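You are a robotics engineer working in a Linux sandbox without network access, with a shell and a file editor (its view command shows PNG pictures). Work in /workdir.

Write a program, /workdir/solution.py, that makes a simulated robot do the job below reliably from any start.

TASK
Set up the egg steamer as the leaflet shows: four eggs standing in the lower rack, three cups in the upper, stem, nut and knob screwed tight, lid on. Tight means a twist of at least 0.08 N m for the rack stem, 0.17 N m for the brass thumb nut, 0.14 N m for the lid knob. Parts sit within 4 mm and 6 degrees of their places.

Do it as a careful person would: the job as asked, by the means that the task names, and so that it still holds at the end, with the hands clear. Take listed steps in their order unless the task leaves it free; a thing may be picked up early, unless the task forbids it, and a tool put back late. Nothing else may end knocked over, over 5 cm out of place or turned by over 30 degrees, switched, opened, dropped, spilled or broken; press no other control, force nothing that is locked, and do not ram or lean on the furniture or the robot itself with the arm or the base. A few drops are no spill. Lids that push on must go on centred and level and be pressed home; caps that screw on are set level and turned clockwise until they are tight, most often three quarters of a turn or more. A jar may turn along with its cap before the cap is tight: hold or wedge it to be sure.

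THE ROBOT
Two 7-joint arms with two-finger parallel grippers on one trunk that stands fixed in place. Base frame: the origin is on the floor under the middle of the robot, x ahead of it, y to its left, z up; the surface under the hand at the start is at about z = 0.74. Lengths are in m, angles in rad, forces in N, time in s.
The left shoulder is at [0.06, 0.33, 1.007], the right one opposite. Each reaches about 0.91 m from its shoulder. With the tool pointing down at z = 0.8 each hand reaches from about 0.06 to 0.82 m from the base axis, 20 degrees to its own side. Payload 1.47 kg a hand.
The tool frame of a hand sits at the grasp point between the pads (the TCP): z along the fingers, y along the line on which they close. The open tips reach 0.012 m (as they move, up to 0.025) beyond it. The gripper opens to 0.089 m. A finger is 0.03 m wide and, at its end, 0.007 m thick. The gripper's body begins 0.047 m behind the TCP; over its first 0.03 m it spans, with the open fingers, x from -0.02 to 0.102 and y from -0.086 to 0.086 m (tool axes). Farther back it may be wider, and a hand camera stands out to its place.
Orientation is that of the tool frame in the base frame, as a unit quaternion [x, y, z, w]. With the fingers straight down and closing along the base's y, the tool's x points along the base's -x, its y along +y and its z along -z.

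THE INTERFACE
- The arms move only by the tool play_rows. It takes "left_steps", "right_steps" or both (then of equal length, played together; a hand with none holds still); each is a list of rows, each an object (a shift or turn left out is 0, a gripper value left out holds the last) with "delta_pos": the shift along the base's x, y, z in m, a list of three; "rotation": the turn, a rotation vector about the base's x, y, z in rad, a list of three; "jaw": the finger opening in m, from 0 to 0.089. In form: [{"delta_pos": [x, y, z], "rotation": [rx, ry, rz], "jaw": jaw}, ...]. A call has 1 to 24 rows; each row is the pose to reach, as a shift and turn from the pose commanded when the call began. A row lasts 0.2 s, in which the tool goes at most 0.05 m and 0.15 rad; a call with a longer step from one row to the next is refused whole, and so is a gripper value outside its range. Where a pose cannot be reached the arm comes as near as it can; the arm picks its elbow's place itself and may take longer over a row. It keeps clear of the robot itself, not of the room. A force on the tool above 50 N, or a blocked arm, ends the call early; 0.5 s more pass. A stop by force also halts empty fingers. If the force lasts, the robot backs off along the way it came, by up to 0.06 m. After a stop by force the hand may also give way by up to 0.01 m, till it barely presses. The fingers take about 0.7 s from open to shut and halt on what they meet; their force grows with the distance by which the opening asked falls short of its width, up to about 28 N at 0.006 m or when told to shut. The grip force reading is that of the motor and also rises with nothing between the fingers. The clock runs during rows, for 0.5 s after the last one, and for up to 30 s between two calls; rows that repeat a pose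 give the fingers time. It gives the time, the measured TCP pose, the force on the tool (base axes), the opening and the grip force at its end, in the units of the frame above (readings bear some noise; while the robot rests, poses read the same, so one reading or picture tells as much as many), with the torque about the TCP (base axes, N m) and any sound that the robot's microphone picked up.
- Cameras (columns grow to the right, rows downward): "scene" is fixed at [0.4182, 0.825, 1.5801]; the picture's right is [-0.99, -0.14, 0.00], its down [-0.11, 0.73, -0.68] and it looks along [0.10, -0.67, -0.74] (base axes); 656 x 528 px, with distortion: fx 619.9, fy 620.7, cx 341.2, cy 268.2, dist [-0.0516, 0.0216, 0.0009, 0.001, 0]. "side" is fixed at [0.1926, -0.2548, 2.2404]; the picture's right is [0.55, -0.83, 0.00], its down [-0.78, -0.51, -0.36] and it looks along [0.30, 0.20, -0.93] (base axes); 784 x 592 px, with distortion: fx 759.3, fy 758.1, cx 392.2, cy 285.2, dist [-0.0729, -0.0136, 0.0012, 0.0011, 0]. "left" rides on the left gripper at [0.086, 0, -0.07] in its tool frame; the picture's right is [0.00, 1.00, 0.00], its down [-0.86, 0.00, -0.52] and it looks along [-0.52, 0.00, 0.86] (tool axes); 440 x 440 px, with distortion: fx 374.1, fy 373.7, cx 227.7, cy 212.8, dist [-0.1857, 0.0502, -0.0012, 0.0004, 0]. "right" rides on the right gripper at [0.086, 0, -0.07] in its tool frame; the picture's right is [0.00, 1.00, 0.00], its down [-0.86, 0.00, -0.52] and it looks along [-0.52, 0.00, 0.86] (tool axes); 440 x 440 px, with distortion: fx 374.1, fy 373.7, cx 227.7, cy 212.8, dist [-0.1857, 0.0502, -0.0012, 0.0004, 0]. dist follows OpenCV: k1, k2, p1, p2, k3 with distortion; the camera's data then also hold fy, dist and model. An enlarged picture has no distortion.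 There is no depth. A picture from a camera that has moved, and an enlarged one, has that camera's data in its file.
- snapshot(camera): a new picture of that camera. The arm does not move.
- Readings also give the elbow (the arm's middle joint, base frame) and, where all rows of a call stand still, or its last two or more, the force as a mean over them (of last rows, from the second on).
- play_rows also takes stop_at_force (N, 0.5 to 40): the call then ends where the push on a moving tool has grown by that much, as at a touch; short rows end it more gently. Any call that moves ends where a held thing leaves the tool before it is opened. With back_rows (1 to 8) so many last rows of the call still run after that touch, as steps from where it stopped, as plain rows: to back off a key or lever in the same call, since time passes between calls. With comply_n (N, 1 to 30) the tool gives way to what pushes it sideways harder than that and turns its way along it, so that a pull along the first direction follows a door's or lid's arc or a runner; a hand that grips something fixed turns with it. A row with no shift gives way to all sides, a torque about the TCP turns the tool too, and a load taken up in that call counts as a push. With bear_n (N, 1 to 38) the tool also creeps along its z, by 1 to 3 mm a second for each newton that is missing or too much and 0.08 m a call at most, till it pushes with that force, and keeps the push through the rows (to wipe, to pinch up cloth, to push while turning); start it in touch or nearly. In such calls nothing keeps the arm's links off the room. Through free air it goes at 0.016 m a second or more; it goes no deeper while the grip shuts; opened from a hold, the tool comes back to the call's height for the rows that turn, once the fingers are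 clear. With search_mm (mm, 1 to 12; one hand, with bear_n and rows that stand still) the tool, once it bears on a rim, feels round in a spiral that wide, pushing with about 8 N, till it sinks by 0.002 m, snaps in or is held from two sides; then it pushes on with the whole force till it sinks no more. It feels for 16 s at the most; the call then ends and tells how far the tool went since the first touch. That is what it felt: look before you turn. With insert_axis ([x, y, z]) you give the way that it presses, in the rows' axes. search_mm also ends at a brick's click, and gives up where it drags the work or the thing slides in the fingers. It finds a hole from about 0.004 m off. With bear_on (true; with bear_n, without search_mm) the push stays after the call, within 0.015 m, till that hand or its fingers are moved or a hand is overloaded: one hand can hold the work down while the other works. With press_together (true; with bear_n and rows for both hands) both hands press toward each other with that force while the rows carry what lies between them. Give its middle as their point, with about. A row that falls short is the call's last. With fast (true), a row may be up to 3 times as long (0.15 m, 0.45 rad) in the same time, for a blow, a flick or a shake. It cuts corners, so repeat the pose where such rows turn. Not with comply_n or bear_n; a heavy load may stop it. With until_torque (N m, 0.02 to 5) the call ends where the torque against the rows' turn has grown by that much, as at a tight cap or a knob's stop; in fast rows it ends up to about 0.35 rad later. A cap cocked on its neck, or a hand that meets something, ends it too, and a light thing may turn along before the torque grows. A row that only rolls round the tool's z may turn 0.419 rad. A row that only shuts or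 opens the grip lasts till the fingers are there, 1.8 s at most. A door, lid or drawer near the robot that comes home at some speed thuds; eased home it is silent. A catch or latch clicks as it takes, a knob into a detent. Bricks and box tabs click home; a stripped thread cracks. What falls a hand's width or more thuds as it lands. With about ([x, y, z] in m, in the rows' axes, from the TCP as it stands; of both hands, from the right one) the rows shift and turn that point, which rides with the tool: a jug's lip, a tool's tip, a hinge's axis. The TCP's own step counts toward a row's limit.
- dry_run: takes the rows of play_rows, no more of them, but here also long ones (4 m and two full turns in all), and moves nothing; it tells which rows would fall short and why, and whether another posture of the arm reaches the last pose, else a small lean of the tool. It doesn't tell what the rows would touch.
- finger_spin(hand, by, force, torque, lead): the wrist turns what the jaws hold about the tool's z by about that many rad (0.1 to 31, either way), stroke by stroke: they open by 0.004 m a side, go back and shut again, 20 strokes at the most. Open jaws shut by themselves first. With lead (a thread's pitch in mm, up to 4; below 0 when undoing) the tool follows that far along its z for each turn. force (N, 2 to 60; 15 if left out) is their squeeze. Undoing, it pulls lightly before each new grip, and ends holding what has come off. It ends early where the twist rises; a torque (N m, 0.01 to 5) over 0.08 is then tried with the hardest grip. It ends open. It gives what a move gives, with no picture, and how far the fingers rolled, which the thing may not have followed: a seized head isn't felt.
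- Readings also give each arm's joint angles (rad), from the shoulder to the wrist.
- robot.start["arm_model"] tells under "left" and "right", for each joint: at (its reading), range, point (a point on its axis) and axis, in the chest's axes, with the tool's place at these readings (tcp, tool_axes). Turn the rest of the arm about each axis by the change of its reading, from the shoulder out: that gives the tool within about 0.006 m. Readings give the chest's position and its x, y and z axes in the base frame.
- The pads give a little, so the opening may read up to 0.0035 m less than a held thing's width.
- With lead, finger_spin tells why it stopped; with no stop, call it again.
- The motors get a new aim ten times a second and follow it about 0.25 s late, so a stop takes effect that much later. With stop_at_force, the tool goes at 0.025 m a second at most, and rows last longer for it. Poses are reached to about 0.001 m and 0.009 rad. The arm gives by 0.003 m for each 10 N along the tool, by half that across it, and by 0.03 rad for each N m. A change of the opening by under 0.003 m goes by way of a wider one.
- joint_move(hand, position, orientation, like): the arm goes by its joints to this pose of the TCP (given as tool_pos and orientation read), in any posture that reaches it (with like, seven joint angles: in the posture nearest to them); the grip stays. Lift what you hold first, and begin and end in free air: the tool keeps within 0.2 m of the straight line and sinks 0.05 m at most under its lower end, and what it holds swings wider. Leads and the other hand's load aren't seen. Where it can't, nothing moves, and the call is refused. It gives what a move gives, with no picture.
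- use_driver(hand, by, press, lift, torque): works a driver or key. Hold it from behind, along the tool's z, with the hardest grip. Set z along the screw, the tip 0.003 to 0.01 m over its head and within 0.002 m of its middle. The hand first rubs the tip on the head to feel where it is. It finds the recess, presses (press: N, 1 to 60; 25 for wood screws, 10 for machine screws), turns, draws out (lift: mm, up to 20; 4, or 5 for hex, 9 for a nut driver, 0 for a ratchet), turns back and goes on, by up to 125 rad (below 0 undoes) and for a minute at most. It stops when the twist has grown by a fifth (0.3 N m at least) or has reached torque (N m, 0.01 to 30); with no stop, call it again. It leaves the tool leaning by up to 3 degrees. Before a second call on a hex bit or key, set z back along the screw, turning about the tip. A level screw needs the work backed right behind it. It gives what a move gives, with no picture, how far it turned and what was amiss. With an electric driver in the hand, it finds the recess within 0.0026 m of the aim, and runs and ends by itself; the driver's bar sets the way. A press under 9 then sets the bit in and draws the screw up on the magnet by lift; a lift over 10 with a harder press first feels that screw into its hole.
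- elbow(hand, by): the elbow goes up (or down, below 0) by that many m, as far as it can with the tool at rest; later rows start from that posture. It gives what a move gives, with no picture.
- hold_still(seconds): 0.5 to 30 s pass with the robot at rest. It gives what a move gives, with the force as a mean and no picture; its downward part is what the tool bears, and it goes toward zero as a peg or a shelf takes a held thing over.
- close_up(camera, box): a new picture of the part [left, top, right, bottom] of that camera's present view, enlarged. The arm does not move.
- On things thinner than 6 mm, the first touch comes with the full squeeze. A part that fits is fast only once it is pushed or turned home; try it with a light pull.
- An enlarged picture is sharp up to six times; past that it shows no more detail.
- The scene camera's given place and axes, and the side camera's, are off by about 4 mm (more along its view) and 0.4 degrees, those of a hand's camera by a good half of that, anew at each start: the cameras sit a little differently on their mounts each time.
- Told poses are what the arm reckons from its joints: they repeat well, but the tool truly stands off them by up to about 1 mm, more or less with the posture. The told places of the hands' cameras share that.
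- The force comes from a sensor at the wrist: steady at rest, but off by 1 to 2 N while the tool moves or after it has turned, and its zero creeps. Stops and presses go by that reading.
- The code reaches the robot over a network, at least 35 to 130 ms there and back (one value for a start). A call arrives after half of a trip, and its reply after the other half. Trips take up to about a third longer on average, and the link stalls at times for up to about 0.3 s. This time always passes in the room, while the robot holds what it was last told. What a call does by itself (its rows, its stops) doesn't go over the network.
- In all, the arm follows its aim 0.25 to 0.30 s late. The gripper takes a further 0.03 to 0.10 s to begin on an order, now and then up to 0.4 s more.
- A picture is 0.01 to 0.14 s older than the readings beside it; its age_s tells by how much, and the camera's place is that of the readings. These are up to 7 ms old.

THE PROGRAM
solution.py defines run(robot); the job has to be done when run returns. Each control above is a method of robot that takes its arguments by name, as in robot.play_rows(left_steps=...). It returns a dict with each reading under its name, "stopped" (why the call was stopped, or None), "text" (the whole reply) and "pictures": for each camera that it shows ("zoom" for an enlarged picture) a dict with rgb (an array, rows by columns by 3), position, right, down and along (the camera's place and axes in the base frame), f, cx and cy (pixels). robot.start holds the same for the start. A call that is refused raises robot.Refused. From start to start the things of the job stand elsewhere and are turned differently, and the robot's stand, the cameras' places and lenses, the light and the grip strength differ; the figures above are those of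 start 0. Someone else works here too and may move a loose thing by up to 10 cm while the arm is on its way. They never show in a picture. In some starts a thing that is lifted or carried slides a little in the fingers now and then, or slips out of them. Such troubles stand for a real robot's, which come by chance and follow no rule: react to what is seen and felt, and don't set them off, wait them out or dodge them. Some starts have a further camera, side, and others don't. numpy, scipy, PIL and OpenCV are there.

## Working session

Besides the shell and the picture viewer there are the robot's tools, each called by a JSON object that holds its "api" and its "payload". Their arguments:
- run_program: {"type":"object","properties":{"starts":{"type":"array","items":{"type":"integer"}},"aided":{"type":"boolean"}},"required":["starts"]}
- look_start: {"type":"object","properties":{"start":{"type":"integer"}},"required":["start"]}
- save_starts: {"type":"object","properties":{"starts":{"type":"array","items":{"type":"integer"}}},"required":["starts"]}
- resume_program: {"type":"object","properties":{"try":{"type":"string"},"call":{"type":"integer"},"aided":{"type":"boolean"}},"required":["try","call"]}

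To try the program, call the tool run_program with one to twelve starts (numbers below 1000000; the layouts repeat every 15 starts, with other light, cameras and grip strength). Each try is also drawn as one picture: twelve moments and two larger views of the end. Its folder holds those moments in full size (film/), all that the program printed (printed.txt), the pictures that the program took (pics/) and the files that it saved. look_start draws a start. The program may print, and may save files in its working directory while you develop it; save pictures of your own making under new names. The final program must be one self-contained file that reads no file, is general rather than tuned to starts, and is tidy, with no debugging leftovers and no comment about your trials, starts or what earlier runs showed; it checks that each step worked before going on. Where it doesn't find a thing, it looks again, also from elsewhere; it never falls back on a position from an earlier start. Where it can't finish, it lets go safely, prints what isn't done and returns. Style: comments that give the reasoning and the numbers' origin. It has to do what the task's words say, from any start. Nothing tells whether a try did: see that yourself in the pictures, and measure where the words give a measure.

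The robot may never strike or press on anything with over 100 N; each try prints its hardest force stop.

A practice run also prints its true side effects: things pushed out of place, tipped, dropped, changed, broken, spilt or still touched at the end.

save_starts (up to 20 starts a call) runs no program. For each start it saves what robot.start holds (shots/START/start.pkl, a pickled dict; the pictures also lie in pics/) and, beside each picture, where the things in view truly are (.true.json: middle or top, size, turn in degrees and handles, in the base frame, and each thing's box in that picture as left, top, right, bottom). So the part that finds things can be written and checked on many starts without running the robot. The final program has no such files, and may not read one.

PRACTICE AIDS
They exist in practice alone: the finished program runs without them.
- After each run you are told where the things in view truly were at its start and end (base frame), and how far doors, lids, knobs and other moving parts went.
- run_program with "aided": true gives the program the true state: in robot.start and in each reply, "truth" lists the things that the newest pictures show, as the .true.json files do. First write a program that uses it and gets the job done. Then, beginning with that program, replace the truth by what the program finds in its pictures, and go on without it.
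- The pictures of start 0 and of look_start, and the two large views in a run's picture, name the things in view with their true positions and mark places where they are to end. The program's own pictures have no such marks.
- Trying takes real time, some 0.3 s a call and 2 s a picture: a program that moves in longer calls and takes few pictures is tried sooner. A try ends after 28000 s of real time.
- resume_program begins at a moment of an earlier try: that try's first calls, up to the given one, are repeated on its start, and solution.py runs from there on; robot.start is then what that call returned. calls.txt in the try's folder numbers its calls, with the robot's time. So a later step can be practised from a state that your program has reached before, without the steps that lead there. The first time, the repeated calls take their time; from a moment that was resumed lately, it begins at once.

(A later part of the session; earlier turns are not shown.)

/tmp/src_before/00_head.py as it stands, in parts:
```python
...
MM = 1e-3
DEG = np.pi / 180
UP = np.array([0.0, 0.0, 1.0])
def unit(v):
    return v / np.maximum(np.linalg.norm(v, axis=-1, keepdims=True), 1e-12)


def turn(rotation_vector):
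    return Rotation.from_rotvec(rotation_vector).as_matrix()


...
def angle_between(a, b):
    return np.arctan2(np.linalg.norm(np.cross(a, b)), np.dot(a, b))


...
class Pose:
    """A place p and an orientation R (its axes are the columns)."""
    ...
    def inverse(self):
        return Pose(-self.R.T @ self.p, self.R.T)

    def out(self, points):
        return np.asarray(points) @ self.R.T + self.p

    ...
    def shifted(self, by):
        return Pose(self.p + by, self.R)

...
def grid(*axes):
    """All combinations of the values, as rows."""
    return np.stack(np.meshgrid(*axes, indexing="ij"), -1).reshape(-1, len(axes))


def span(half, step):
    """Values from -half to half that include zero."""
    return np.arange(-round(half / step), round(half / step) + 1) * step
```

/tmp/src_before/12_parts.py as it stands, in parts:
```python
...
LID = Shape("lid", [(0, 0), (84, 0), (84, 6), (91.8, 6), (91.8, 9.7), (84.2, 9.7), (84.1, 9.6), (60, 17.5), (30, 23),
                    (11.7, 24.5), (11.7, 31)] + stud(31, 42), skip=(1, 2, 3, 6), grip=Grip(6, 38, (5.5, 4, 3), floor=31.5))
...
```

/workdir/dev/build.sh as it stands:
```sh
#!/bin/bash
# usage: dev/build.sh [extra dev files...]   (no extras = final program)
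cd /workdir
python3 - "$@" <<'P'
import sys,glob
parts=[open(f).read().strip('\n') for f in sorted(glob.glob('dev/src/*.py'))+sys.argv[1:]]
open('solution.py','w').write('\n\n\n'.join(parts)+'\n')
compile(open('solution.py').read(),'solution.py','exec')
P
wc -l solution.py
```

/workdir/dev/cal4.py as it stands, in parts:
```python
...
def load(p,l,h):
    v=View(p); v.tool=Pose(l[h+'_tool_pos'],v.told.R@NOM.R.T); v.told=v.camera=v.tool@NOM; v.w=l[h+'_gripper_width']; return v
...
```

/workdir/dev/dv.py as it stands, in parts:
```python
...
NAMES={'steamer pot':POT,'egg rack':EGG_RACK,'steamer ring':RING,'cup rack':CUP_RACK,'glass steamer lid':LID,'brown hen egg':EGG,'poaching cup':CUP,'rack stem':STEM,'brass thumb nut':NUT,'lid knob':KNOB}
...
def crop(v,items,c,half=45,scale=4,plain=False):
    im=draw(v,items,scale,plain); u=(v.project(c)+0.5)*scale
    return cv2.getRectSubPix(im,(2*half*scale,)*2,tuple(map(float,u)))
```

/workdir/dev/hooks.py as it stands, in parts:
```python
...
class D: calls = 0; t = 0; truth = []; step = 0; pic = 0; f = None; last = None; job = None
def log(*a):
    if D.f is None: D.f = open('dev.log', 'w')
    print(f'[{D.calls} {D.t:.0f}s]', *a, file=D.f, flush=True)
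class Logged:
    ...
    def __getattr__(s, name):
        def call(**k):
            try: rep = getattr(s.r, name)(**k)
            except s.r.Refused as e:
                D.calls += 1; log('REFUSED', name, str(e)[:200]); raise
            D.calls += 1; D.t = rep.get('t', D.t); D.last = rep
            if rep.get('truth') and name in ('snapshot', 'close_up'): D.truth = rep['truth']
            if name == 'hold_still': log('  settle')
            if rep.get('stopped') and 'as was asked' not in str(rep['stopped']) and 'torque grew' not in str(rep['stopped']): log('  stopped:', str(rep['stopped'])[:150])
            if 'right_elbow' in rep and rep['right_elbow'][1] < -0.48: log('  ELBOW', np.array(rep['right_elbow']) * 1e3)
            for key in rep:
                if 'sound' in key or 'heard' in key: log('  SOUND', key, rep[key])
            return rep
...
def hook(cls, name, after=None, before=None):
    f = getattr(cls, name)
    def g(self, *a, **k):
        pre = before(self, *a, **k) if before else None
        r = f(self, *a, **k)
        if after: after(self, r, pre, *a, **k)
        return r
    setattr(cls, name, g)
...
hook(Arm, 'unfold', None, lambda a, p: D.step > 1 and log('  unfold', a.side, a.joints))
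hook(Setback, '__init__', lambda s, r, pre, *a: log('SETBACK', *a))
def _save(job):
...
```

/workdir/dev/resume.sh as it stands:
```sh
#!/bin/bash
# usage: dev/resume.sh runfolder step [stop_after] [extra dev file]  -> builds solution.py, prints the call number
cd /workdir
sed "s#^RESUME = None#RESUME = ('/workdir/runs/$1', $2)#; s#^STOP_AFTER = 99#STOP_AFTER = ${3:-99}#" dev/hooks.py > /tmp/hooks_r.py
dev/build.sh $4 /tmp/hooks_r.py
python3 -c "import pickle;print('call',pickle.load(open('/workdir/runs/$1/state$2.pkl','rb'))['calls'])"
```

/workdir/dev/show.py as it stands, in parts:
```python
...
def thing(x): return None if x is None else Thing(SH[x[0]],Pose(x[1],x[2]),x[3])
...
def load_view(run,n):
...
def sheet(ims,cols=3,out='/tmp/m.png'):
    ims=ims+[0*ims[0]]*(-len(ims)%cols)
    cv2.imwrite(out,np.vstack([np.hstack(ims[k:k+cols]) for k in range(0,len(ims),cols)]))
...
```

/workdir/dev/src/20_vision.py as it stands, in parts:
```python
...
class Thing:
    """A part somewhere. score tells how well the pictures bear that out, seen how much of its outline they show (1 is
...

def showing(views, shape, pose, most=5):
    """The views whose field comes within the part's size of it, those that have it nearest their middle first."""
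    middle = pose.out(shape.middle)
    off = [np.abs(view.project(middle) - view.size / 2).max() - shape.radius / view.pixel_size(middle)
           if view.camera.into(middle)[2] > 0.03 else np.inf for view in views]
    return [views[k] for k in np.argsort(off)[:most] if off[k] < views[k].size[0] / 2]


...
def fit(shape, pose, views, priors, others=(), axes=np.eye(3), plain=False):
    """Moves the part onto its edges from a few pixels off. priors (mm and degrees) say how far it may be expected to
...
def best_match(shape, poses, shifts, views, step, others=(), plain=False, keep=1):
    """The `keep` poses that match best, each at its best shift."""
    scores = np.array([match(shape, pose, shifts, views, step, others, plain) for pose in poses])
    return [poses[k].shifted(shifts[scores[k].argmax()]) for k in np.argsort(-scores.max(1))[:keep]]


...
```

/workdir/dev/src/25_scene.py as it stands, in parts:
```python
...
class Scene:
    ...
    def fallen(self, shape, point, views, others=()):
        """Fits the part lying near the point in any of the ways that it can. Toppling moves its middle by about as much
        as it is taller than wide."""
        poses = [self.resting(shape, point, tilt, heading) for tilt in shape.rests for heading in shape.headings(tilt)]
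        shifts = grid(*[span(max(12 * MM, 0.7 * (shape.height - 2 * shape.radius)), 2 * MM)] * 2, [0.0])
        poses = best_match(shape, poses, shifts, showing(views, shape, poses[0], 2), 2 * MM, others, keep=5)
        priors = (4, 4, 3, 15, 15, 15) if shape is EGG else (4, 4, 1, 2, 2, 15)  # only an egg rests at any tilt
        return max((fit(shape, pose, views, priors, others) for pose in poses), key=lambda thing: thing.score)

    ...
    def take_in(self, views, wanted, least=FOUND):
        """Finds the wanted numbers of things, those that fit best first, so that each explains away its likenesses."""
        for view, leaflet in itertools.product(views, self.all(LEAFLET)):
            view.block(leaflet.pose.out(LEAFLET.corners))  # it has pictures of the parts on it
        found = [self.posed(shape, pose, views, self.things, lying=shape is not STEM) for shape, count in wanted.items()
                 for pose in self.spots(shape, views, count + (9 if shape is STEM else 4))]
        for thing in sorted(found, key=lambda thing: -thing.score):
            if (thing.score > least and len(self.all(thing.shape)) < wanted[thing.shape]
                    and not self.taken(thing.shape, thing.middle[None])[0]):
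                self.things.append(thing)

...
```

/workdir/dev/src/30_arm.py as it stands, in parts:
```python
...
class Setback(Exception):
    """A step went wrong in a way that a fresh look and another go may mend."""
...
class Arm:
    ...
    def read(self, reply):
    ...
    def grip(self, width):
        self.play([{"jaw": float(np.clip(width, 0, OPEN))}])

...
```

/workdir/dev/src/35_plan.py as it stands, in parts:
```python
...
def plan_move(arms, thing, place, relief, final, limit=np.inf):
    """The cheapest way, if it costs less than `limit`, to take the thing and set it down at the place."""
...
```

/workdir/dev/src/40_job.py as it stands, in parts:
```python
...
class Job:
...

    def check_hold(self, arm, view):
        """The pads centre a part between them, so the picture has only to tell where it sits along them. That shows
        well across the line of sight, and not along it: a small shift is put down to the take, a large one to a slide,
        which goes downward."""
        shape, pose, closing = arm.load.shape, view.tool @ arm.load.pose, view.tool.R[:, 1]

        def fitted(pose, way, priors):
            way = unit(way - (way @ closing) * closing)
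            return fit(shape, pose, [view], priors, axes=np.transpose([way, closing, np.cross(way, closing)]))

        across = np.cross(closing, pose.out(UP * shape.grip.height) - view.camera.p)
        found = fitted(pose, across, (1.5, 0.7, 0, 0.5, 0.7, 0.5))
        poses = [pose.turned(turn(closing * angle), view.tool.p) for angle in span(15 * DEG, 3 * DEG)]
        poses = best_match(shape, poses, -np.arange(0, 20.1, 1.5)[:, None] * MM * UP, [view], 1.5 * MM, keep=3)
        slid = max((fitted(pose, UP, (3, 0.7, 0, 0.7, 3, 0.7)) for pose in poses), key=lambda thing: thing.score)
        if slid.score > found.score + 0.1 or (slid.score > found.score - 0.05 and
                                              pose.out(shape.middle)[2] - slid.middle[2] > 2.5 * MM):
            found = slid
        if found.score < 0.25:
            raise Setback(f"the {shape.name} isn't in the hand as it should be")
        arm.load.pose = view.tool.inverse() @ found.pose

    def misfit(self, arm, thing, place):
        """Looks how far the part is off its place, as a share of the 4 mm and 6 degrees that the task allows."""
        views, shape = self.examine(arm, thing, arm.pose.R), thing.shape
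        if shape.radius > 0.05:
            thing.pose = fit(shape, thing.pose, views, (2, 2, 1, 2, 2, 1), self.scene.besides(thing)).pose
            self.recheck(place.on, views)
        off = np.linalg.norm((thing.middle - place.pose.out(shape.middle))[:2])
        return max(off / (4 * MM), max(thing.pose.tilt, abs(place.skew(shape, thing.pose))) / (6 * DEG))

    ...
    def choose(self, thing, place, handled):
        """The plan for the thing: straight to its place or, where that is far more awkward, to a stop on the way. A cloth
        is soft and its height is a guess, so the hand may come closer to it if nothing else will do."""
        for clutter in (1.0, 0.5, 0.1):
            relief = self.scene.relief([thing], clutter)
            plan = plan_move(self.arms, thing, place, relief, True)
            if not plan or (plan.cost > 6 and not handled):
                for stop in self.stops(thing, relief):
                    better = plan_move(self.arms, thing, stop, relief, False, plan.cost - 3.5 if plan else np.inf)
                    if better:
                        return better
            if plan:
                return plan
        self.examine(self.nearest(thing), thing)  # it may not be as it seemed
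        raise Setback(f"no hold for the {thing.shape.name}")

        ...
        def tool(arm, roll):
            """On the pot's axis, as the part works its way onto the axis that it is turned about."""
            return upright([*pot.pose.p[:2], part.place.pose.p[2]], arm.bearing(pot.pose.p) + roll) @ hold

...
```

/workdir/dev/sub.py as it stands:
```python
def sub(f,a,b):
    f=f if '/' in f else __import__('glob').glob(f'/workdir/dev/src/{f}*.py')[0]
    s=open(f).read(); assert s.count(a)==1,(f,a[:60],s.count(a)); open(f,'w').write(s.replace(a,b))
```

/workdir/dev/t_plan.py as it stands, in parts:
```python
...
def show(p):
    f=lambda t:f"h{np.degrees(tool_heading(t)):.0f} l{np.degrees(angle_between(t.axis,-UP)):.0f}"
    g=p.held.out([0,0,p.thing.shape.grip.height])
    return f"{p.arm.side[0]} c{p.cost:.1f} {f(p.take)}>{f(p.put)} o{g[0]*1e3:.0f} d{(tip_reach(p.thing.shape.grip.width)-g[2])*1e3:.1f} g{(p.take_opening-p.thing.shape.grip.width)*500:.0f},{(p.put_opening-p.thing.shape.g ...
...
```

```bash
cd /workdir; python3 - <<'E'
import sys; sys.path.insert(0,'dev')
from sub import sub
sub('40','''                    better = plan_move(self.arms, thing, stop, relief, False, plan.cost - 3.5 if plan else np.inf)
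                    if better:
                        return better
''','''                    first = plan_move(self.arms, thing, stop, relief, False, plan.cost - 3.5 if plan else np.inf)
                    if first and (not plan or plan_move(self.arms, Thing(thing.shape, first.aim), place, relief, True,
                                                        plan.cost - 2)):
                        return first
''')
E
grep -A32 'STEP 8' runs/022_start26/dev.log | grep -E 'plan|examine|SETB' | cut -c1-140; echo; grep -B6 -A3 'falls short' runs/022_start30/dev.log | cut -c1-140; grep -B5 -A16 "in the hand as" runs/022_start30/dev.log | cut -c1-150
```

```text
[197 412s]   examine [42, 43] egg s0.69 at [412.9 218.9 761.7] tilt 100.0/100 ERR [-0.1 -0.1  0.7]
[197 412s]   plan l c17.8 h175 l29 > h-99 l52 off-5 d6.0 gaps10,10 to [595.  253.8 747. ]
[217 458s]   examine [46, 47] egg s0.83 at [595.2 252.3 774.3] tilt 27.8/27 ERR [0.2 0.3 0.3]
[217 458s]   plan l c4.0 h82 l13 > h-126 l15 off5 d11.0 gaps10,10 to [608.1 -11.9 749.5]
[234 492s]   examine [50, 51] egg s0.79 at [608.  -11.7 778.4] tilt 0.9/1 ERR [-1.   0.3  0.4]
[237 500s]   examine [52] pot s0.70 at [642.4  29.1 766. ] tilt 0.0/0 ERR [-0.6  1.1  0. ] dyaw 0.2
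[239 503s]   examine [53] ring s0.80 at [ 717.9 -185.6  783. ] tilt 0.0/0 ERR [-0.1  1.4  0. ]
[239 503s]   plan r c0.0 h0 l0 > h2 l0 off0 d15.0 gaps10,10 to [642.4  29.1 786. ]
[252 523s]   examine [56] ring s0.81 at [641.7  29.2 825. ] tilt 0.2/0 ERR [-0.3  1.2 -0. ]

[193 404s]   plan r c6.4 h156 l7 > h-71 l7 off0 d11.0 gaps10,6 to [685.3  -3.7 750. ]
[195 408s]   last look [47] s0.73 seen 0.98 [0.4 0.2]
[197 413s]   took w42.8 f11 off[ 0.6 -0.4 -0.6]
[200 419s]   settle
[202 421s]   settle
[204 423s]   settle
[204 423s] SETBACK the right arm falls short
[204 423s]   set_down w42.8
[206 426s]   hold [48] moved [-0.2 -0.1 -0.2] turned [ 0.4  0.5 -0.1] at [459.3  69.9 804.1] tilt 0.6/1 ERR [-0.7 -0.1  0.1]
[208 430s]   lower -> -0.6 xy [-0.1  0.5] F [-0.1  0.   1. ]
[433 875s] STEP 15 bring cup
[435 878s]   examine [86] cup s0.66 at [740.1 395.3 756.3] tilt 0.0/0 ERR [0.1 0.3 0.3]
[435 878s]   plan l c1.4 h0 l0 > h-117 l0 off0 d4.0 gaps10,10 to [626.9 -13.3 824.2]
[437 880s]   last look [87] s0.70 seen 1.00 [-0.4 -0.2]
[439 884s]   took w52.4 f29 off[-0.2  0.3 -0.9]
[442 889s] SETBACK the cup isn't in the hand as it should be
[442 889s]   set_down w52.1
[444 893s]   hold [89] moved [-4.1  0.1 -2.5] turned [-0.  -6.7 -0. ] at [456.6 -17.5 790.1] tilt 6.9/0 ERR [-3.4  3.5 -4.9]
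[446 898s]   lower -> -3.1 xy [-0.5 -0.2] F [-0.4  0.   0.1]
[451 911s]   examine [90] cup rack s0.82 at [648.5  29.9 844.8] tilt 0.2/0 ERR [-0.5 -0.1 -0.2] dyaw -0.2
[453 914s]   examine [91] cup s0.78 at [462.4 -24.5 752.3] tilt 0.1/0 ERR [-0.6 -0.5  0.3]
[453 914s]   plan r c0.8 h52 l0 > h68 l0 off-0 d4.0 gaps10,10 to [626.1 -13.7 824.2]
[455 916s]   last look [92] s0.77 seen 1.00 [ 0.2 -0.3]
[457 919s]   took w52.9 f28 off[-0.5 -0.  -0.3]
[460 923s]   hold [93] moved [-0.1 -0.4 -0.1] turned [ 0.3 -0.4  0. ] at [626.6 -13.7 896.1] tilt 1.0/1 ERR [-0.4 -0.7  0.1]
[460 923s]   recheck cup rack s0.70 seen 0.28 [ 0.3 -0.3]
[460 923s]   on cup rack at [648.7  29.5 844.8] tilt 0.2/0 ERR [-0.3 -0.5 -0.2] dyaw -0.2
[462 929s]   lower -> -0.1 xy [0.1 0.5] F [-0.2 -0.1  0.6]
[466 932s]   examine [94] cup s0.81 at [626.1 -13.7 836.5] tilt 0.4/0 ERR [-0.9 -0.7 -0.5]
[466 932s]   sits 0.11 off [-0.3  0.3 -0. ] yaw -0.0 at [626.1 -13.7 836.5] tilt 0.4/0 ERR [-0.9 -0.7 -0.5]
[466 932s] STEP 16 bring lid
[468 936s]   examine [95] ring s0.78 at [648.9  30.7 825.3] tilt 0.2/0 ERR [-0.1  0.7  0.3]
```

```bash
cd /workdir; python3 dev/show.py 022_start30 88 89 88r
```

```text
(no output)
```

View /tmp/m.png

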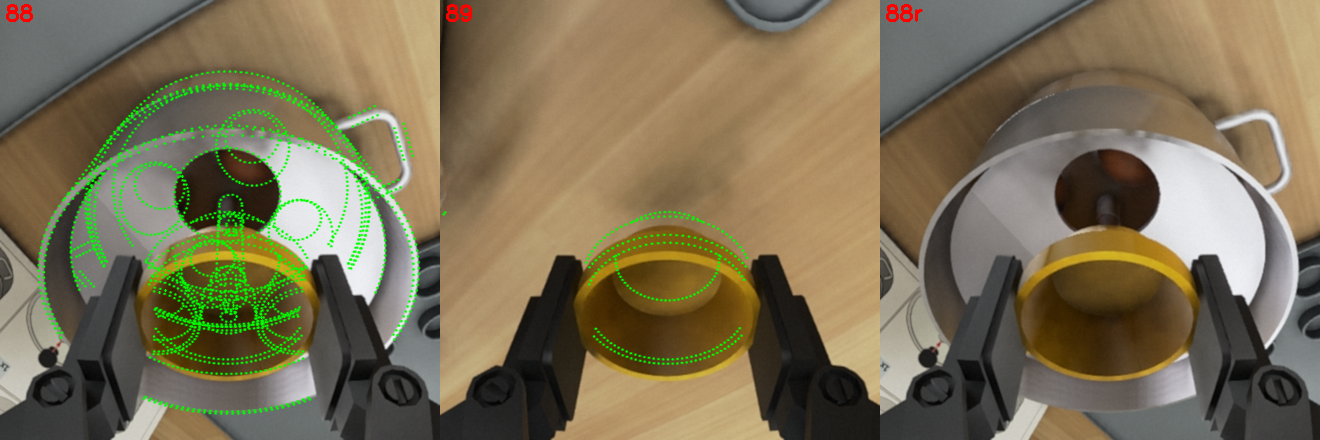

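```bash
cd /workdir; cat > /tmp/t5.py <<'E'
__name__='x'
exec(open('/workdir/dev/show.py').read())
for run in sorted(os.listdir('runs')):
    if run[:3] not in ('018','020','022'): continue
    for f in sorted(glob.glob(f'runs/{run}/v*.pkl')):
        d=pickle.load(open(f,'rb'))
        if not d['load']: continue
        L=thing(d['load']); tool=Pose(d['p'],d['R']); m=(tool@L.pose).out(L.shape.middle)
        T=[t for t in d['truth'] if NAMES.get(t['name']) is L.shape]
        if not T: print(run,f[-7:-4],L.shape.name,'not in truth'); continue
        t=min(T,key=lambda t:np.linalg.norm(t['centre']-m)); e=(np.array(t['centre'])-m)@tool.R*1e3
        if np.abs(e).max()>2.2 or abs(t['tilt']-np.degrees((tool@L.pose).tilt))>2.5: print(run,f[-7:-4],L.shape.name,'tool',e.round(1),'tilt',t['tilt'],round(np.degrees((tool@L.pose).tilt)),'lean',round(np.degrees(angle_between(tool.axis,-UP))),'w',round(d['width']*1e3,1))
E
python3 /tmp/t5.py
```

```text
018_start0 048 egg tool [1.1 0.5 1.2] tilt 3 0 lean 52 w 42.4
018_start0 051 egg tool [-0.2  0.2 -1.3] tilt 3 0 lean 0 w 42.4
020_start18 084 cup tool [-0.5  0.5  2.9] tilt 3 1 lean 0 w 52.1
020_start21 016 egg rack tool [-0.4  2.3 -0.4] tilt 0 0 lean 0 w 16.0
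022_start26 039 egg tool [-0.3  1.2 -0.2] tilt 3 0 lean 8 w 43.2
022_start26 055 ring tool [-0.4  2.3  1.3] tilt 0 0 lean 0 w 3.2
022_start28 033 egg tool [ 1.7 -0.7  8.9] tilt 9 0 lean 8 w 42.5
022_start29 021 stem tool [ 0.2  1.7 31.5] tilt 10 1 lean 7 w 5.3
022_start30 053 egg tool [ 0.5 -0.5 -0.4] tilt 3 0 lean 0 w 42.8
022_start30 088 cup tool [ 0.5 -0.3 -7.4] tilt 0 0 lean 0 w 52.1
022_start30 089 cup tool [ 0.7  0.4 -7.4] tilt 0 0 lean 0 w 52.1
```

```bash
cd /workdir; python3 - <<'E'
s=open('dev/src/40_job.py').read()
a=s.index('    def check_hold(self'); b=s.index('    def misfit(self')
s=s[:a]+'''    def check_hold(self, arm, view):
        """The pads centre a part between them, so the picture has only to tell where it sits along them. That shows
        well across the line of sight, and not along it: a small shift is put down to the take, and a large one to a
        slide up or down, unless another way fits clearly better."""
        shape, pose, closing = arm.load.shape, view.tool @ arm.load.pose, view.tool.R[:, 1]
        turned = [pose.turned(turn(closing * angle), view.tool.p) for angle in span(18 * DEG, 3 * DEG)]

        def fitted(pose, way, priors):
            way = unit(way - (way @ closing) * closing)
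            return fit(shape, pose, [view], priors, axes=np.transpose([way, closing, np.cross(way, closing)]))

        def slid(aside):
            shifts = grid(span(aside * MM, 1.5 * MM), span(0.02, 1.5 * MM)) @ [np.cross(closing, UP), UP]
            return max((fitted(pose, UP, (3, 0.7, aside / 5, 0.7, 3, 0.7))
                        for pose in best_match(shape, turned, shifts, [view], 1.5 * MM, keep=3)), key=score_of)

        across = np.cross(closing, pose.out(UP * shape.grip.height) - view.camera.p)
        kept, plumb, any_way = fitted(pose, across, (1.5, 0.7, 0, 0.5, 0.7, 0.5)), slid(0), slid(15)
        plumb.score += 0.05 if abs(plumb.middle - pose.out(shape.middle))[2] > 2.5 * MM else -0.1
        any_way.score -= 0.15
        found = max(kept, plumb, any_way, key=score_of)
        if found.score < 0.25:
            raise Setback(f"the {shape.name} isn't in the hand as it should be")
        arm.load.pose = view.tool.inverse() @ found.pose

'''+s[b:]
s=s.replace("key=lambda thing: thing.score","key=score_of")
open('dev/src/40_job.py','w').write(s)
s=open('dev/src/25_scene.py').read()
s=s.replace("key=lambda thing: thing.score","key=score_of").replace("key=lambda thing: -thing.score)","key=score_of, reverse=True)")
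open('dev/src/25_scene.py','w').write(s)
import sys; sys.path.insert(0,'dev')
from sub import sub
sub('20','''def showing(views''','''def score_of(thing):
    return thing.score


def showing(views''')
E
cat > /tmp/t6.py <<'E'
__name__='x'
exec(open('/workdir/dev/show.py').read())
J=object.__new__(Job); rng=np.random.default_rng(int(sys.argv[1])); R={}
runs=[r for r in sorted(os.listdir('runs')) if r[:3] in ('020','022')][int(sys.argv[1])::2]
for run in runs:
    for f in sorted(glob.glob(f'runs/{run}/v*.pkl')):
        d=pickle.load(open(f,'rb'))
        if not d['load']: continue
        v=load_view(run,int(f[-7:-4])); a=v.arm; sh=a.load.shape; p0=a.load.pose
        if sh is LID and run[:3]=='020': continue
        m=(v.tool@p0).out(sh.middle); T=[t for t in d['truth'] if NAMES.get(t['name']) is sh]
        t=min(T,key=lambda t:np.linalg.norm(t['centre']-m))
        for kind in ('none','z','x'):
            up=v.tool.R.T@UP; sg=rng.choice([-1,1]); s=sg*rng.uniform(4,10)*MM
            a.load.pose=p0 if kind=='none' else p0.turned(turn([0,rng.uniform(-9,9)*DEG,0]),np.zeros(3)).shifted(s*(up if kind=='z' else np.cross([0,1,0],up)))
            try: J.check_hold(a,v)
            except Setback: R.setdefault((sh.name,kind),[]).append((99,99,99)); kind=='none' and print('lost',run,f[-7:-4]); continue
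            P=v.tool@a.load.pose; e=(P.out(sh.middle)-t['centre'])*1e3; ex=abs(e@np.cross(v.tool.R[:,1],UP))
            R.setdefault((sh.name,kind),[]).append((ex,abs(e[2]),abs(np.degrees(P.tilt)-t['tilt'])))
            if kind=='none' and (ex>2 or abs(e[2])>2): print(run,f[-7:-4],sh.name,e.round(1))
pickle.dump(R,open(f'/tmp/R{sys.argv[1]}.pkl','wb'))
E
cat > /tmp/t6r.py <<'E'
import pickle,numpy as np
R={}
for k in (0,1):
    for key,v in pickle.load(open(f'/tmp/R{k}.pkl','rb')).items(): R.setdefault(key,[]).extend(v)
for n in sorted({k[0] for k in R}):
    print(f'{n:9s}',len(R[n,'none']),' | '.join(f"{k} med{np.median(R[n,k],0).round(1)} p90{np.percentile(R[n,k],90,0).round(1)}" for k in ('none','z','x')))
E
time (OMP_NUM_THREADS=1 python3 /tmp/t6.py 0 & OMP_NUM_THREADS=1 python3 /tmp/t6.py 1; wait); python3 /tmp/t6r.py
```

```text
020_start19 075 cup [-0.3  2.5 -0. ]
020_start21 076 nut [-1.3 -3.1 -7.2]
022_start29 021 stem [-2.9 -0.6 13.5]
020_start18 016 egg rack [-0.5 -0.1 -2. ]
020_start18 028 egg [-0.9 -1.7 -2.2]
022_start28 033 egg [ 1.7 -0.6 -2.3]
022_start30 089 cup [-1.1  1.9 -1.6]
cup       43 none med[0.6 0.3 0.3] p90[1.4 1.  0.7] | z med[1.  0.9 0.7] p90[1.9 1.8 1.6] | x med[0.9 0.8 0.4] p90[2.1 1.5 1. ]
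cup rack  12 none med[0.5 0.7 0.3] p90[1.2 1.2 0.5] | z med[0.5 0.7 0.3] p90[0.9 1.3 0.5] | x med[0.5 0.5 0.3] p90[1.  1.2 0.5]
egg       70 none med[0.4 0.4 0.5] p90[1.  1.2 1.3] | z med[0.5 0.6 0.9] p90[1.4 1.3 3.8] | x med[0.5 0.7 0.9] p90[2.5 2.4 7.2]
egg rack  16 none med[0.4 0.3 0.3] p90[1.  1.4 0.5] | z med[0.5 0.4 0.3] p90[1.  1.1 0.5] | x med[0.4 0.4 0.3] p90[0.9 1.3 0.5]
knob      11 none med[0.4 0.2 0.4] p90[0.6 0.6 0.5] | z med[0.8 0.5 1.7] p90[ 1.6  1.5 11.5] | x med[0.5 0.6 6.9] p90[ 2.8 14.2 22.5]
lid       5 none med[0.3 1.1 0.4] p90[0.8 1.6 0.6] | z med[0.1 1.1 0.2] p90[0.5 1.8 0.6] | x med[0.4 1.  0.3] p90[0.9 1.6 0.6]
nut       12 none med[0.2 0.4 0.4] p90[0.7 0.6 0.7] | z med[0.4 0.7 0.4] p90[0.7 2.1 3.3] | x med[1.  1.5 1.8] p90[2.5 5.5 9.5]
ring      14 none med[0.3 0.7 0.5] p90[0.5 1.4 0.9] | z med[0.6 1.2 0.6] p90[0.9 3.2 1. ] | x med[ 1.1 10.5  4.5] p90[ 5.6 22.3 10.2]
stem      15 none med[0.6 0.3 0.3] p90[1.  0.6 0.6] | z med[0.8 0.7 0.5] p90[1.6 2.  1. ] | x med[4.3 4.6 2.1] p90[6.7 8.1 4.2]
real	1m10.087s
user	1m58.142s
sys	0m0.564s
```

```bash
cd /workdir; cat > /tmp/t7.py <<'E'
__name__='x'
exec(open('/workdir/dev/show.py').read())
J=object.__new__(Job); ims=[]
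_max=max
def max(*a,**k):
    if len(a)==3 and isinstance(a[0],Thing): print([(round(t.score,2),((t.middle-a[0].middle)*1e3).round(1)) for t in a]); [ims.append(crop(v,[(t.shape,t.pose)],a[0].middle,70,2)) for t in a]
    return _max(*a,**k)
for run,n in (('020_start21',76),('020_start19',75),('022_start30',88)):
    v=load_view(run,n); J.check_hold(v.arm,v)
sheet(ims,3)
E
python3 /tmp/t7.py
```

```text
[(np.float64(0.56), array([0., 0., 0.])), (np.float64(0.59), array([-1.5, -2.5, -6.7])), (np.float64(0.44), array([0. , 0.2, 0.7]))]
[(np.float64(0.58), array([0., 0., 0.])), (np.float64(0.47), array([ 0.1, -0.3,  0.3])), (np.float64(0.43), array([-0.2,  0.4, -0.4]))]
[(np.float64(0.12), array([0., 0., 0.])), (np.float64(0.58), array([0.7, 1.4, 6. ])), (np.float64(0.41), array([0.5, 0.8, 6.5]))]
```

View /tmp/m.png

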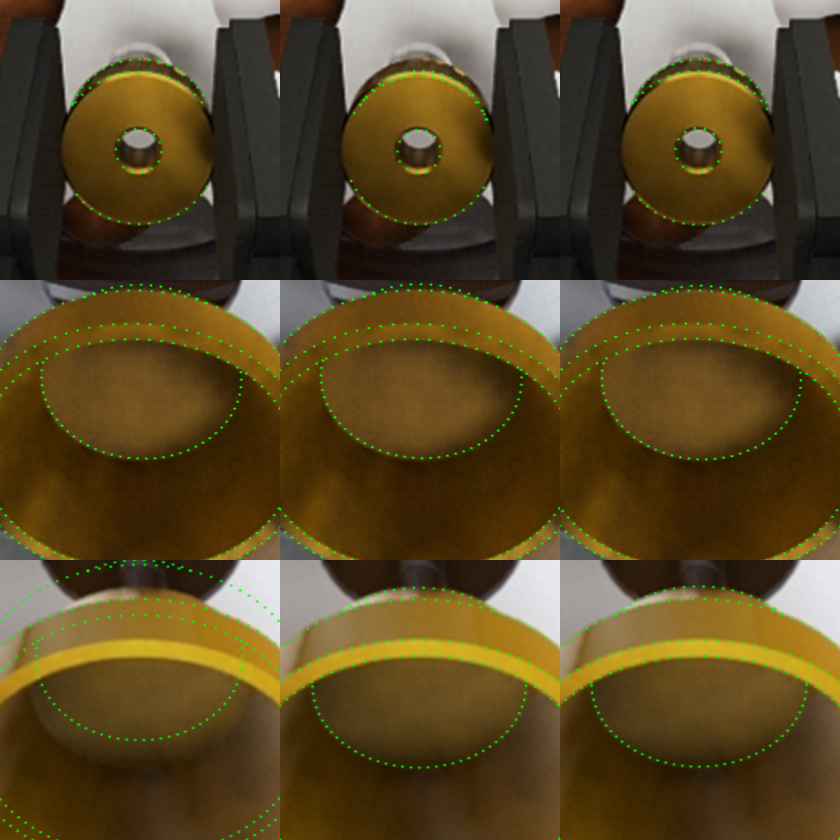

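```bash
cd /workdir; python3 - <<'E'
import sys; sys.path.insert(0,'dev')
from sub import sub
sub('40','''plumb.score += 0.05 if abs(plumb.middle - pose.out(shape.middle))[2] > 2.5 * MM else -0.1''','''plumb.score += 0.05 if np.linalg.norm(kept.middle - pose.out(shape.middle)) > 2 * MM else -0.1''')
E
(OMP_NUM_THREADS=1 python3 /tmp/t6.py 0 & OMP_NUM_THREADS=1 python3 /tmp/t6.py 1; wait); python3 /tmp/t6r.py | cut -c1-92; sed -n 190,206p runs/022_start30/calls.txt | cut -c1-200; head -c 600 runs/022_start25/calls.txt
```

```text
020_start19 075 cup [-0.3  2.5 -0. ]
022_start29 021 stem [-2.9 -0.6 13.5]
020_start18 016 egg rack [-0.5 -0.1 -2. ]
020_start18 028 egg [-0.9 -1.7 -2.2]
020_start18 084 cup [ 0.3  0.9 -2.5]
022_start28 033 egg [ 1.7 -0.6 -2.3]
022_start30 089 cup [-1.1  1.9 -1.6]
cup       43 none med[0.6 0.3 0.3] p90[1.4 1.  0.9] | z med[1.  0.8 0.6] p90[1.9 1.7 1.2] | 
cup rack  12 none med[0.5 0.7 0.3] p90[1.2 1.2 0.5] | z med[0.5 0.5 0.3] p90[1.  1.3 0.5] | 
egg       70 none med[0.4 0.4 0.5] p90[1.  1.2 1.3] | z med[0.5 0.6 0.9] p90[1.3 1.3 3.5] | 
egg rack  16 none med[0.4 0.3 0.3] p90[1.  1.4 0.5] | z med[0.3 0.4 0.3] p90[0.9 1.2 0.5] | 
knob      11 none med[0.4 0.2 0.4] p90[0.6 0.6 0.5] | z med[0.8 0.5 1.7] p90[ 1.6  1.6 11.5]
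lid       5 none med[0.3 1.1 0.4] p90[0.8 1.6 0.6] | z med[0.4 1.1 0.2] p90[0.9 1.8 0.6] | x
nut       12 none med[0.2 0.4 0.4] p90[0.4 0.5 0.5] | z med[0.3 0.7 0.3] p90[0.9 3.8 5.2] | 
ring      14 none med[0.3 0.7 0.5] p90[0.5 1.1 0.9] | z med[0.6 1.4 0.6] p90[1.5 7.2 1.2] | 
stem      15 none med[0.6 0.3 0.3] p90[1.  0.6 0.6] | z med[1.4 1.4 0.5] p90[2.8 3.2 1.7] | 
190 400.1 s snapshot
191 402.2 s play_rows
192 403.6 s elbow
193 403.7 s snapshot
194 408.4 s play_rows
195 408.6 s snapshot
196 411.5 s play_rows
197 413.3 s play_rows
198 414.5 s play_rows
199 418.0 s play_rows
200 419.1 s hold_still
201 420.2 s play_rows
202 421.3 s hold_still
203 422.3 s play_rows
204 423.4 s hold_still
205 425.6 s play_rows
206 425.7 s snapshot
1 3.2 s joint_move
2 3.3 s snapshot
3 4.8 s play_rows
4 4.9 s snapshot
5 6.9 s play_rows
6 7.2 s snapshot
7 8.7 s play_rows
8 8.8 s snapshot
9 10.4 s play_rows
10 10.5 s snapshot
11 14.4 s play_rows
12 14.5 s snapshot
13 18.0 s joint_move
14 18.1 s snapshot
15 19.8 s play_rows
16 19.9 s snapshot
17 22.1 s play_rows
18 22.2 s snapshot
19 24.5 s play_rows
20 24.6 s snapshot
21 27.0 s play_rows
22 27.1 s snapshot
23 30.9 s play_rows
24 31.0 s snapshot
25 66.0 s play_rows
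26 66.1 s snapshot
27 69.5 s play_rows
28 69.6 s snapshot
29 72.2 s play_rows
30 72.2 s snapshot
31 74.8 s play_rows
32 76.1 s 
```

```bash
cd /workdir; python3 - <<'E'
import sys; sys.path.insert(0,'dev')
from sub import sub
sub('dev/hooks.py',"""hook(Setback, '__init__', lambda s, r, pre, *a: log('SETBACK', *a))""","""def _sb(s, r, pre, *a):
    log('SETBACK', *a)
    if 'falls short' in str(a): log('   ', [x.joints.round(2).tolist() for x in D.job.arms], getattr(D, 'text', '')[:400])
hook(Setback, '__init__', _sb)""")
sub('dev/hooks.py',"""            if name == 'hold_still': log('  settle')
""","""            if name == 'hold_still': log('  settle')
            if name == 'play_rows': D.text = rep.get('text', '')
""")
E
dev/resume.sh 022_start25 3 3
```

```text
1897 solution.py
call 41
```

{"api": "resume_program", "payload": {"try": "runs/022_start25", "call": 61, "aided": true}}

```text
start 25: the program ran to its end; ended at 256 s after 59 calls; force stops 0; side effects: none; picture: runs/023_start25/film.png
truly, at the start (base frame, m): steamer pot middle [0.657, -0.018, 0.766], turned -92.0 degrees; egg rack middle [0.524, 0.385, 0.768], turned 177.0 degrees; steamer ring middle [0.714, -0.231, 0.783], turned -91.0 degrees; cup rack middle [0.724, 0.192, 0.752], turned -90.0 degrees; glass steamer lid middle [0.577, -0.354, 0.765], turned -91.0 degrees; brown hen egg middle [0.387, 0.156, 0.768], turned 177.0 degrees; brown hen egg middle [0.528, 0.136, 0.775], turned -90.0 degrees; brown hen egg middle [0.593, 0.252, 0.772], turned -16.0 degrees; brown hen egg middle [0.468, -0.059, 0.768], turned -155.0 degrees; poaching cup middle [0.706, 0.38, 0.756], turned -90.0 degrees; poaching cup middle [0.843, 0.484, 0.752], turned 2.0 degrees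; poaching cup middle [0.545, -0.211, 0.756], turned -25.0 degrees; rack stem middle [0.769, -0.4, 0.782], turned -91.0 degrees; brass thumb nut middle [0.821, -0.498, 0.746], turned -14.0 degrees; lid knob middle [0.832, -0.444, 0.755], turned 0.0 degrees; grey lid tray middle [0.645, -0.293, 0.747], turned -91.0 degrees
truly, at the end (base frame, m): steamer pot middle [0.657, -0.018, 0.766], turned -92.0 degrees; egg rack middle [0.658, -0.017, 0.77], turned 178.0 degrees; steamer ring middle [0.713, -0.229, 0.783], turned -91.0 degrees; cup rack middle [0.724, 0.192, 0.752], turned -90.0 degrees; glass steamer lid middle [0.577, -0.354, 0.765], turned -91.0 degrees; brown hen egg middle [0.387, 0.156, 0.768], turned 177.0 degrees; brown hen egg middle [0.528, 0.136, 0.775], turned -90.0 degrees; brown hen egg middle [0.591, 0.256, 0.772], turned -16.0 degrees; brown hen egg middle [0.468, -0.059, 0.768], turned -155.0 degrees; poaching cup middle [0.706, 0.38, 0.756], turned -90.0 degrees; poaching cup middle [0.843, 0.484, 0.752], turned 2.0 degrees; poaching cup middle [0.545, -0.211, 0.756], turned -25.0 degrees; rack stem middle [0.658, -0.017, 0.827], turned 167.0 degrees; brass thumb nut middle [0.821, -0.498, 0.746], turned -14.0 degrees; lid knob middle [0.832, -0.444, 0.755], turned 0.0 degrees; steamer leaflet middle [0.93, -0.02, 0.873], turned -90.0 degrees
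```

```bash
cd /workdir; cut -c1-170 runs/023_start25/dev.log
```

```text
[41 0s] STEP 3 bring stem
[43 132s]   settle
[45 135s]   settle
[50 140s]   examine [1, 2] stem s0.46 at [ 744.7 -353.4  750. ] tilt 89.4/90 ERR [-0.3 -0.4 -2. ]
[50 140s]   plan r c21.5 h-60 l1 > h45 l1 off-5 d3.0 gaps10,10 to [490.  40. 740.]
[52 152s]   settle
[53 152s]   last look [3] s0.50 seen 0.92 [-0.3  1.5]
[56 157s]   took w14.4 f24 off[ 0.3  0.1 70.2]
[59 163s]   hold [4] moved [-0.6  0.1 -0.6] turned [-0.   0.5 -0.4] at [489.4  39.3 786.1] tilt 90.4/90 ERR [-0.6 -0.7 -0.9]
[61 168s]   lower -> -0.7 xy [0.2 0.5] F [-0.7  0.3  1.5]
[70 193s]   examine [5, 6] stem s0.50 at [491.1  40.5 747.6] tilt 90.1/90 ERR [ 0.1 -0.5  0.6]
[70 193s]   plan l c13.9 h-135 l38 > h34 l52 off9 d3.0 gaps10,3 to [490.  40. 740.]
[72 203s]   last look [7] s0.51 seen 1.00 [0.8 0.8]
[75 208s]   took w14.4 f25 off[-0.4 -0.6 69.8]
[78 215s]   hold [8] moved [-0. -0. -0.] turned [0.  0.3 0. ] at [490.   39.9 819.8] tilt 0.1/0 ERR [ 0.  -0.1  0.8]
[80 220s]   lower -> 0.3 xy [0.7 0.3] F [-0.1  0.3  1.4]
[86 231s]   examine [9, 10] stem s0.53 at [490.7  41.  778.5] tilt 0.1/0 ERR [0.7 0.  0.5]
[86 231s]   plan l c1.1 h-34 l0 > h-36 l0 off0 d14.0 gaps10,10 to [657.9 -17.7 784.9]
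[89 238s]   last look [11] s0.48 seen 1.00 [-0.4 -0.2]
[92 244s]   took w14.8 f25 off[-0.   0.6 70.6]
[94 246s]   hold [12] moved [-0.2  0.2 -0.3] turned [ 0.2 -0.1  0. ] at [658.1 -18.2 871.5] tilt 0.1/0 ERR [ 0.1 -0.2  0.5]
[94 246s]   recheck egg rack s0.68 seen 0.88 [-0.3  0.1]
[94 246s]   on egg rack at [657.5 -17.7 769.9] tilt 0.1/0 ERR [-0.5  0.3 -0.1] dyaw -0.4
[96 251s]   lower -> 3.7 xy [-0.2  0.4] F [0.1 0.2 1. ]
[100 256s]   examine [13] stem s0.60 at [657.3 -17.3 826.4] tilt 0.1/0 ERR [-0.7 -0.3 -0.6]
[100 256s]   sits 0.11 off [-0.2  0.4  3. ] yaw 0.0 at [657.3 -17.3 826.4] tilt 0.1/0 ERR [-0.7 -0.3 -0.6]
[100 256s] END before step 4
[100 256s] DONE
```

```bash
cd /workdir; python3 dev/show.py 023_start25 1r 2r 3 5r 6r 8
```

```text
(no output)
```

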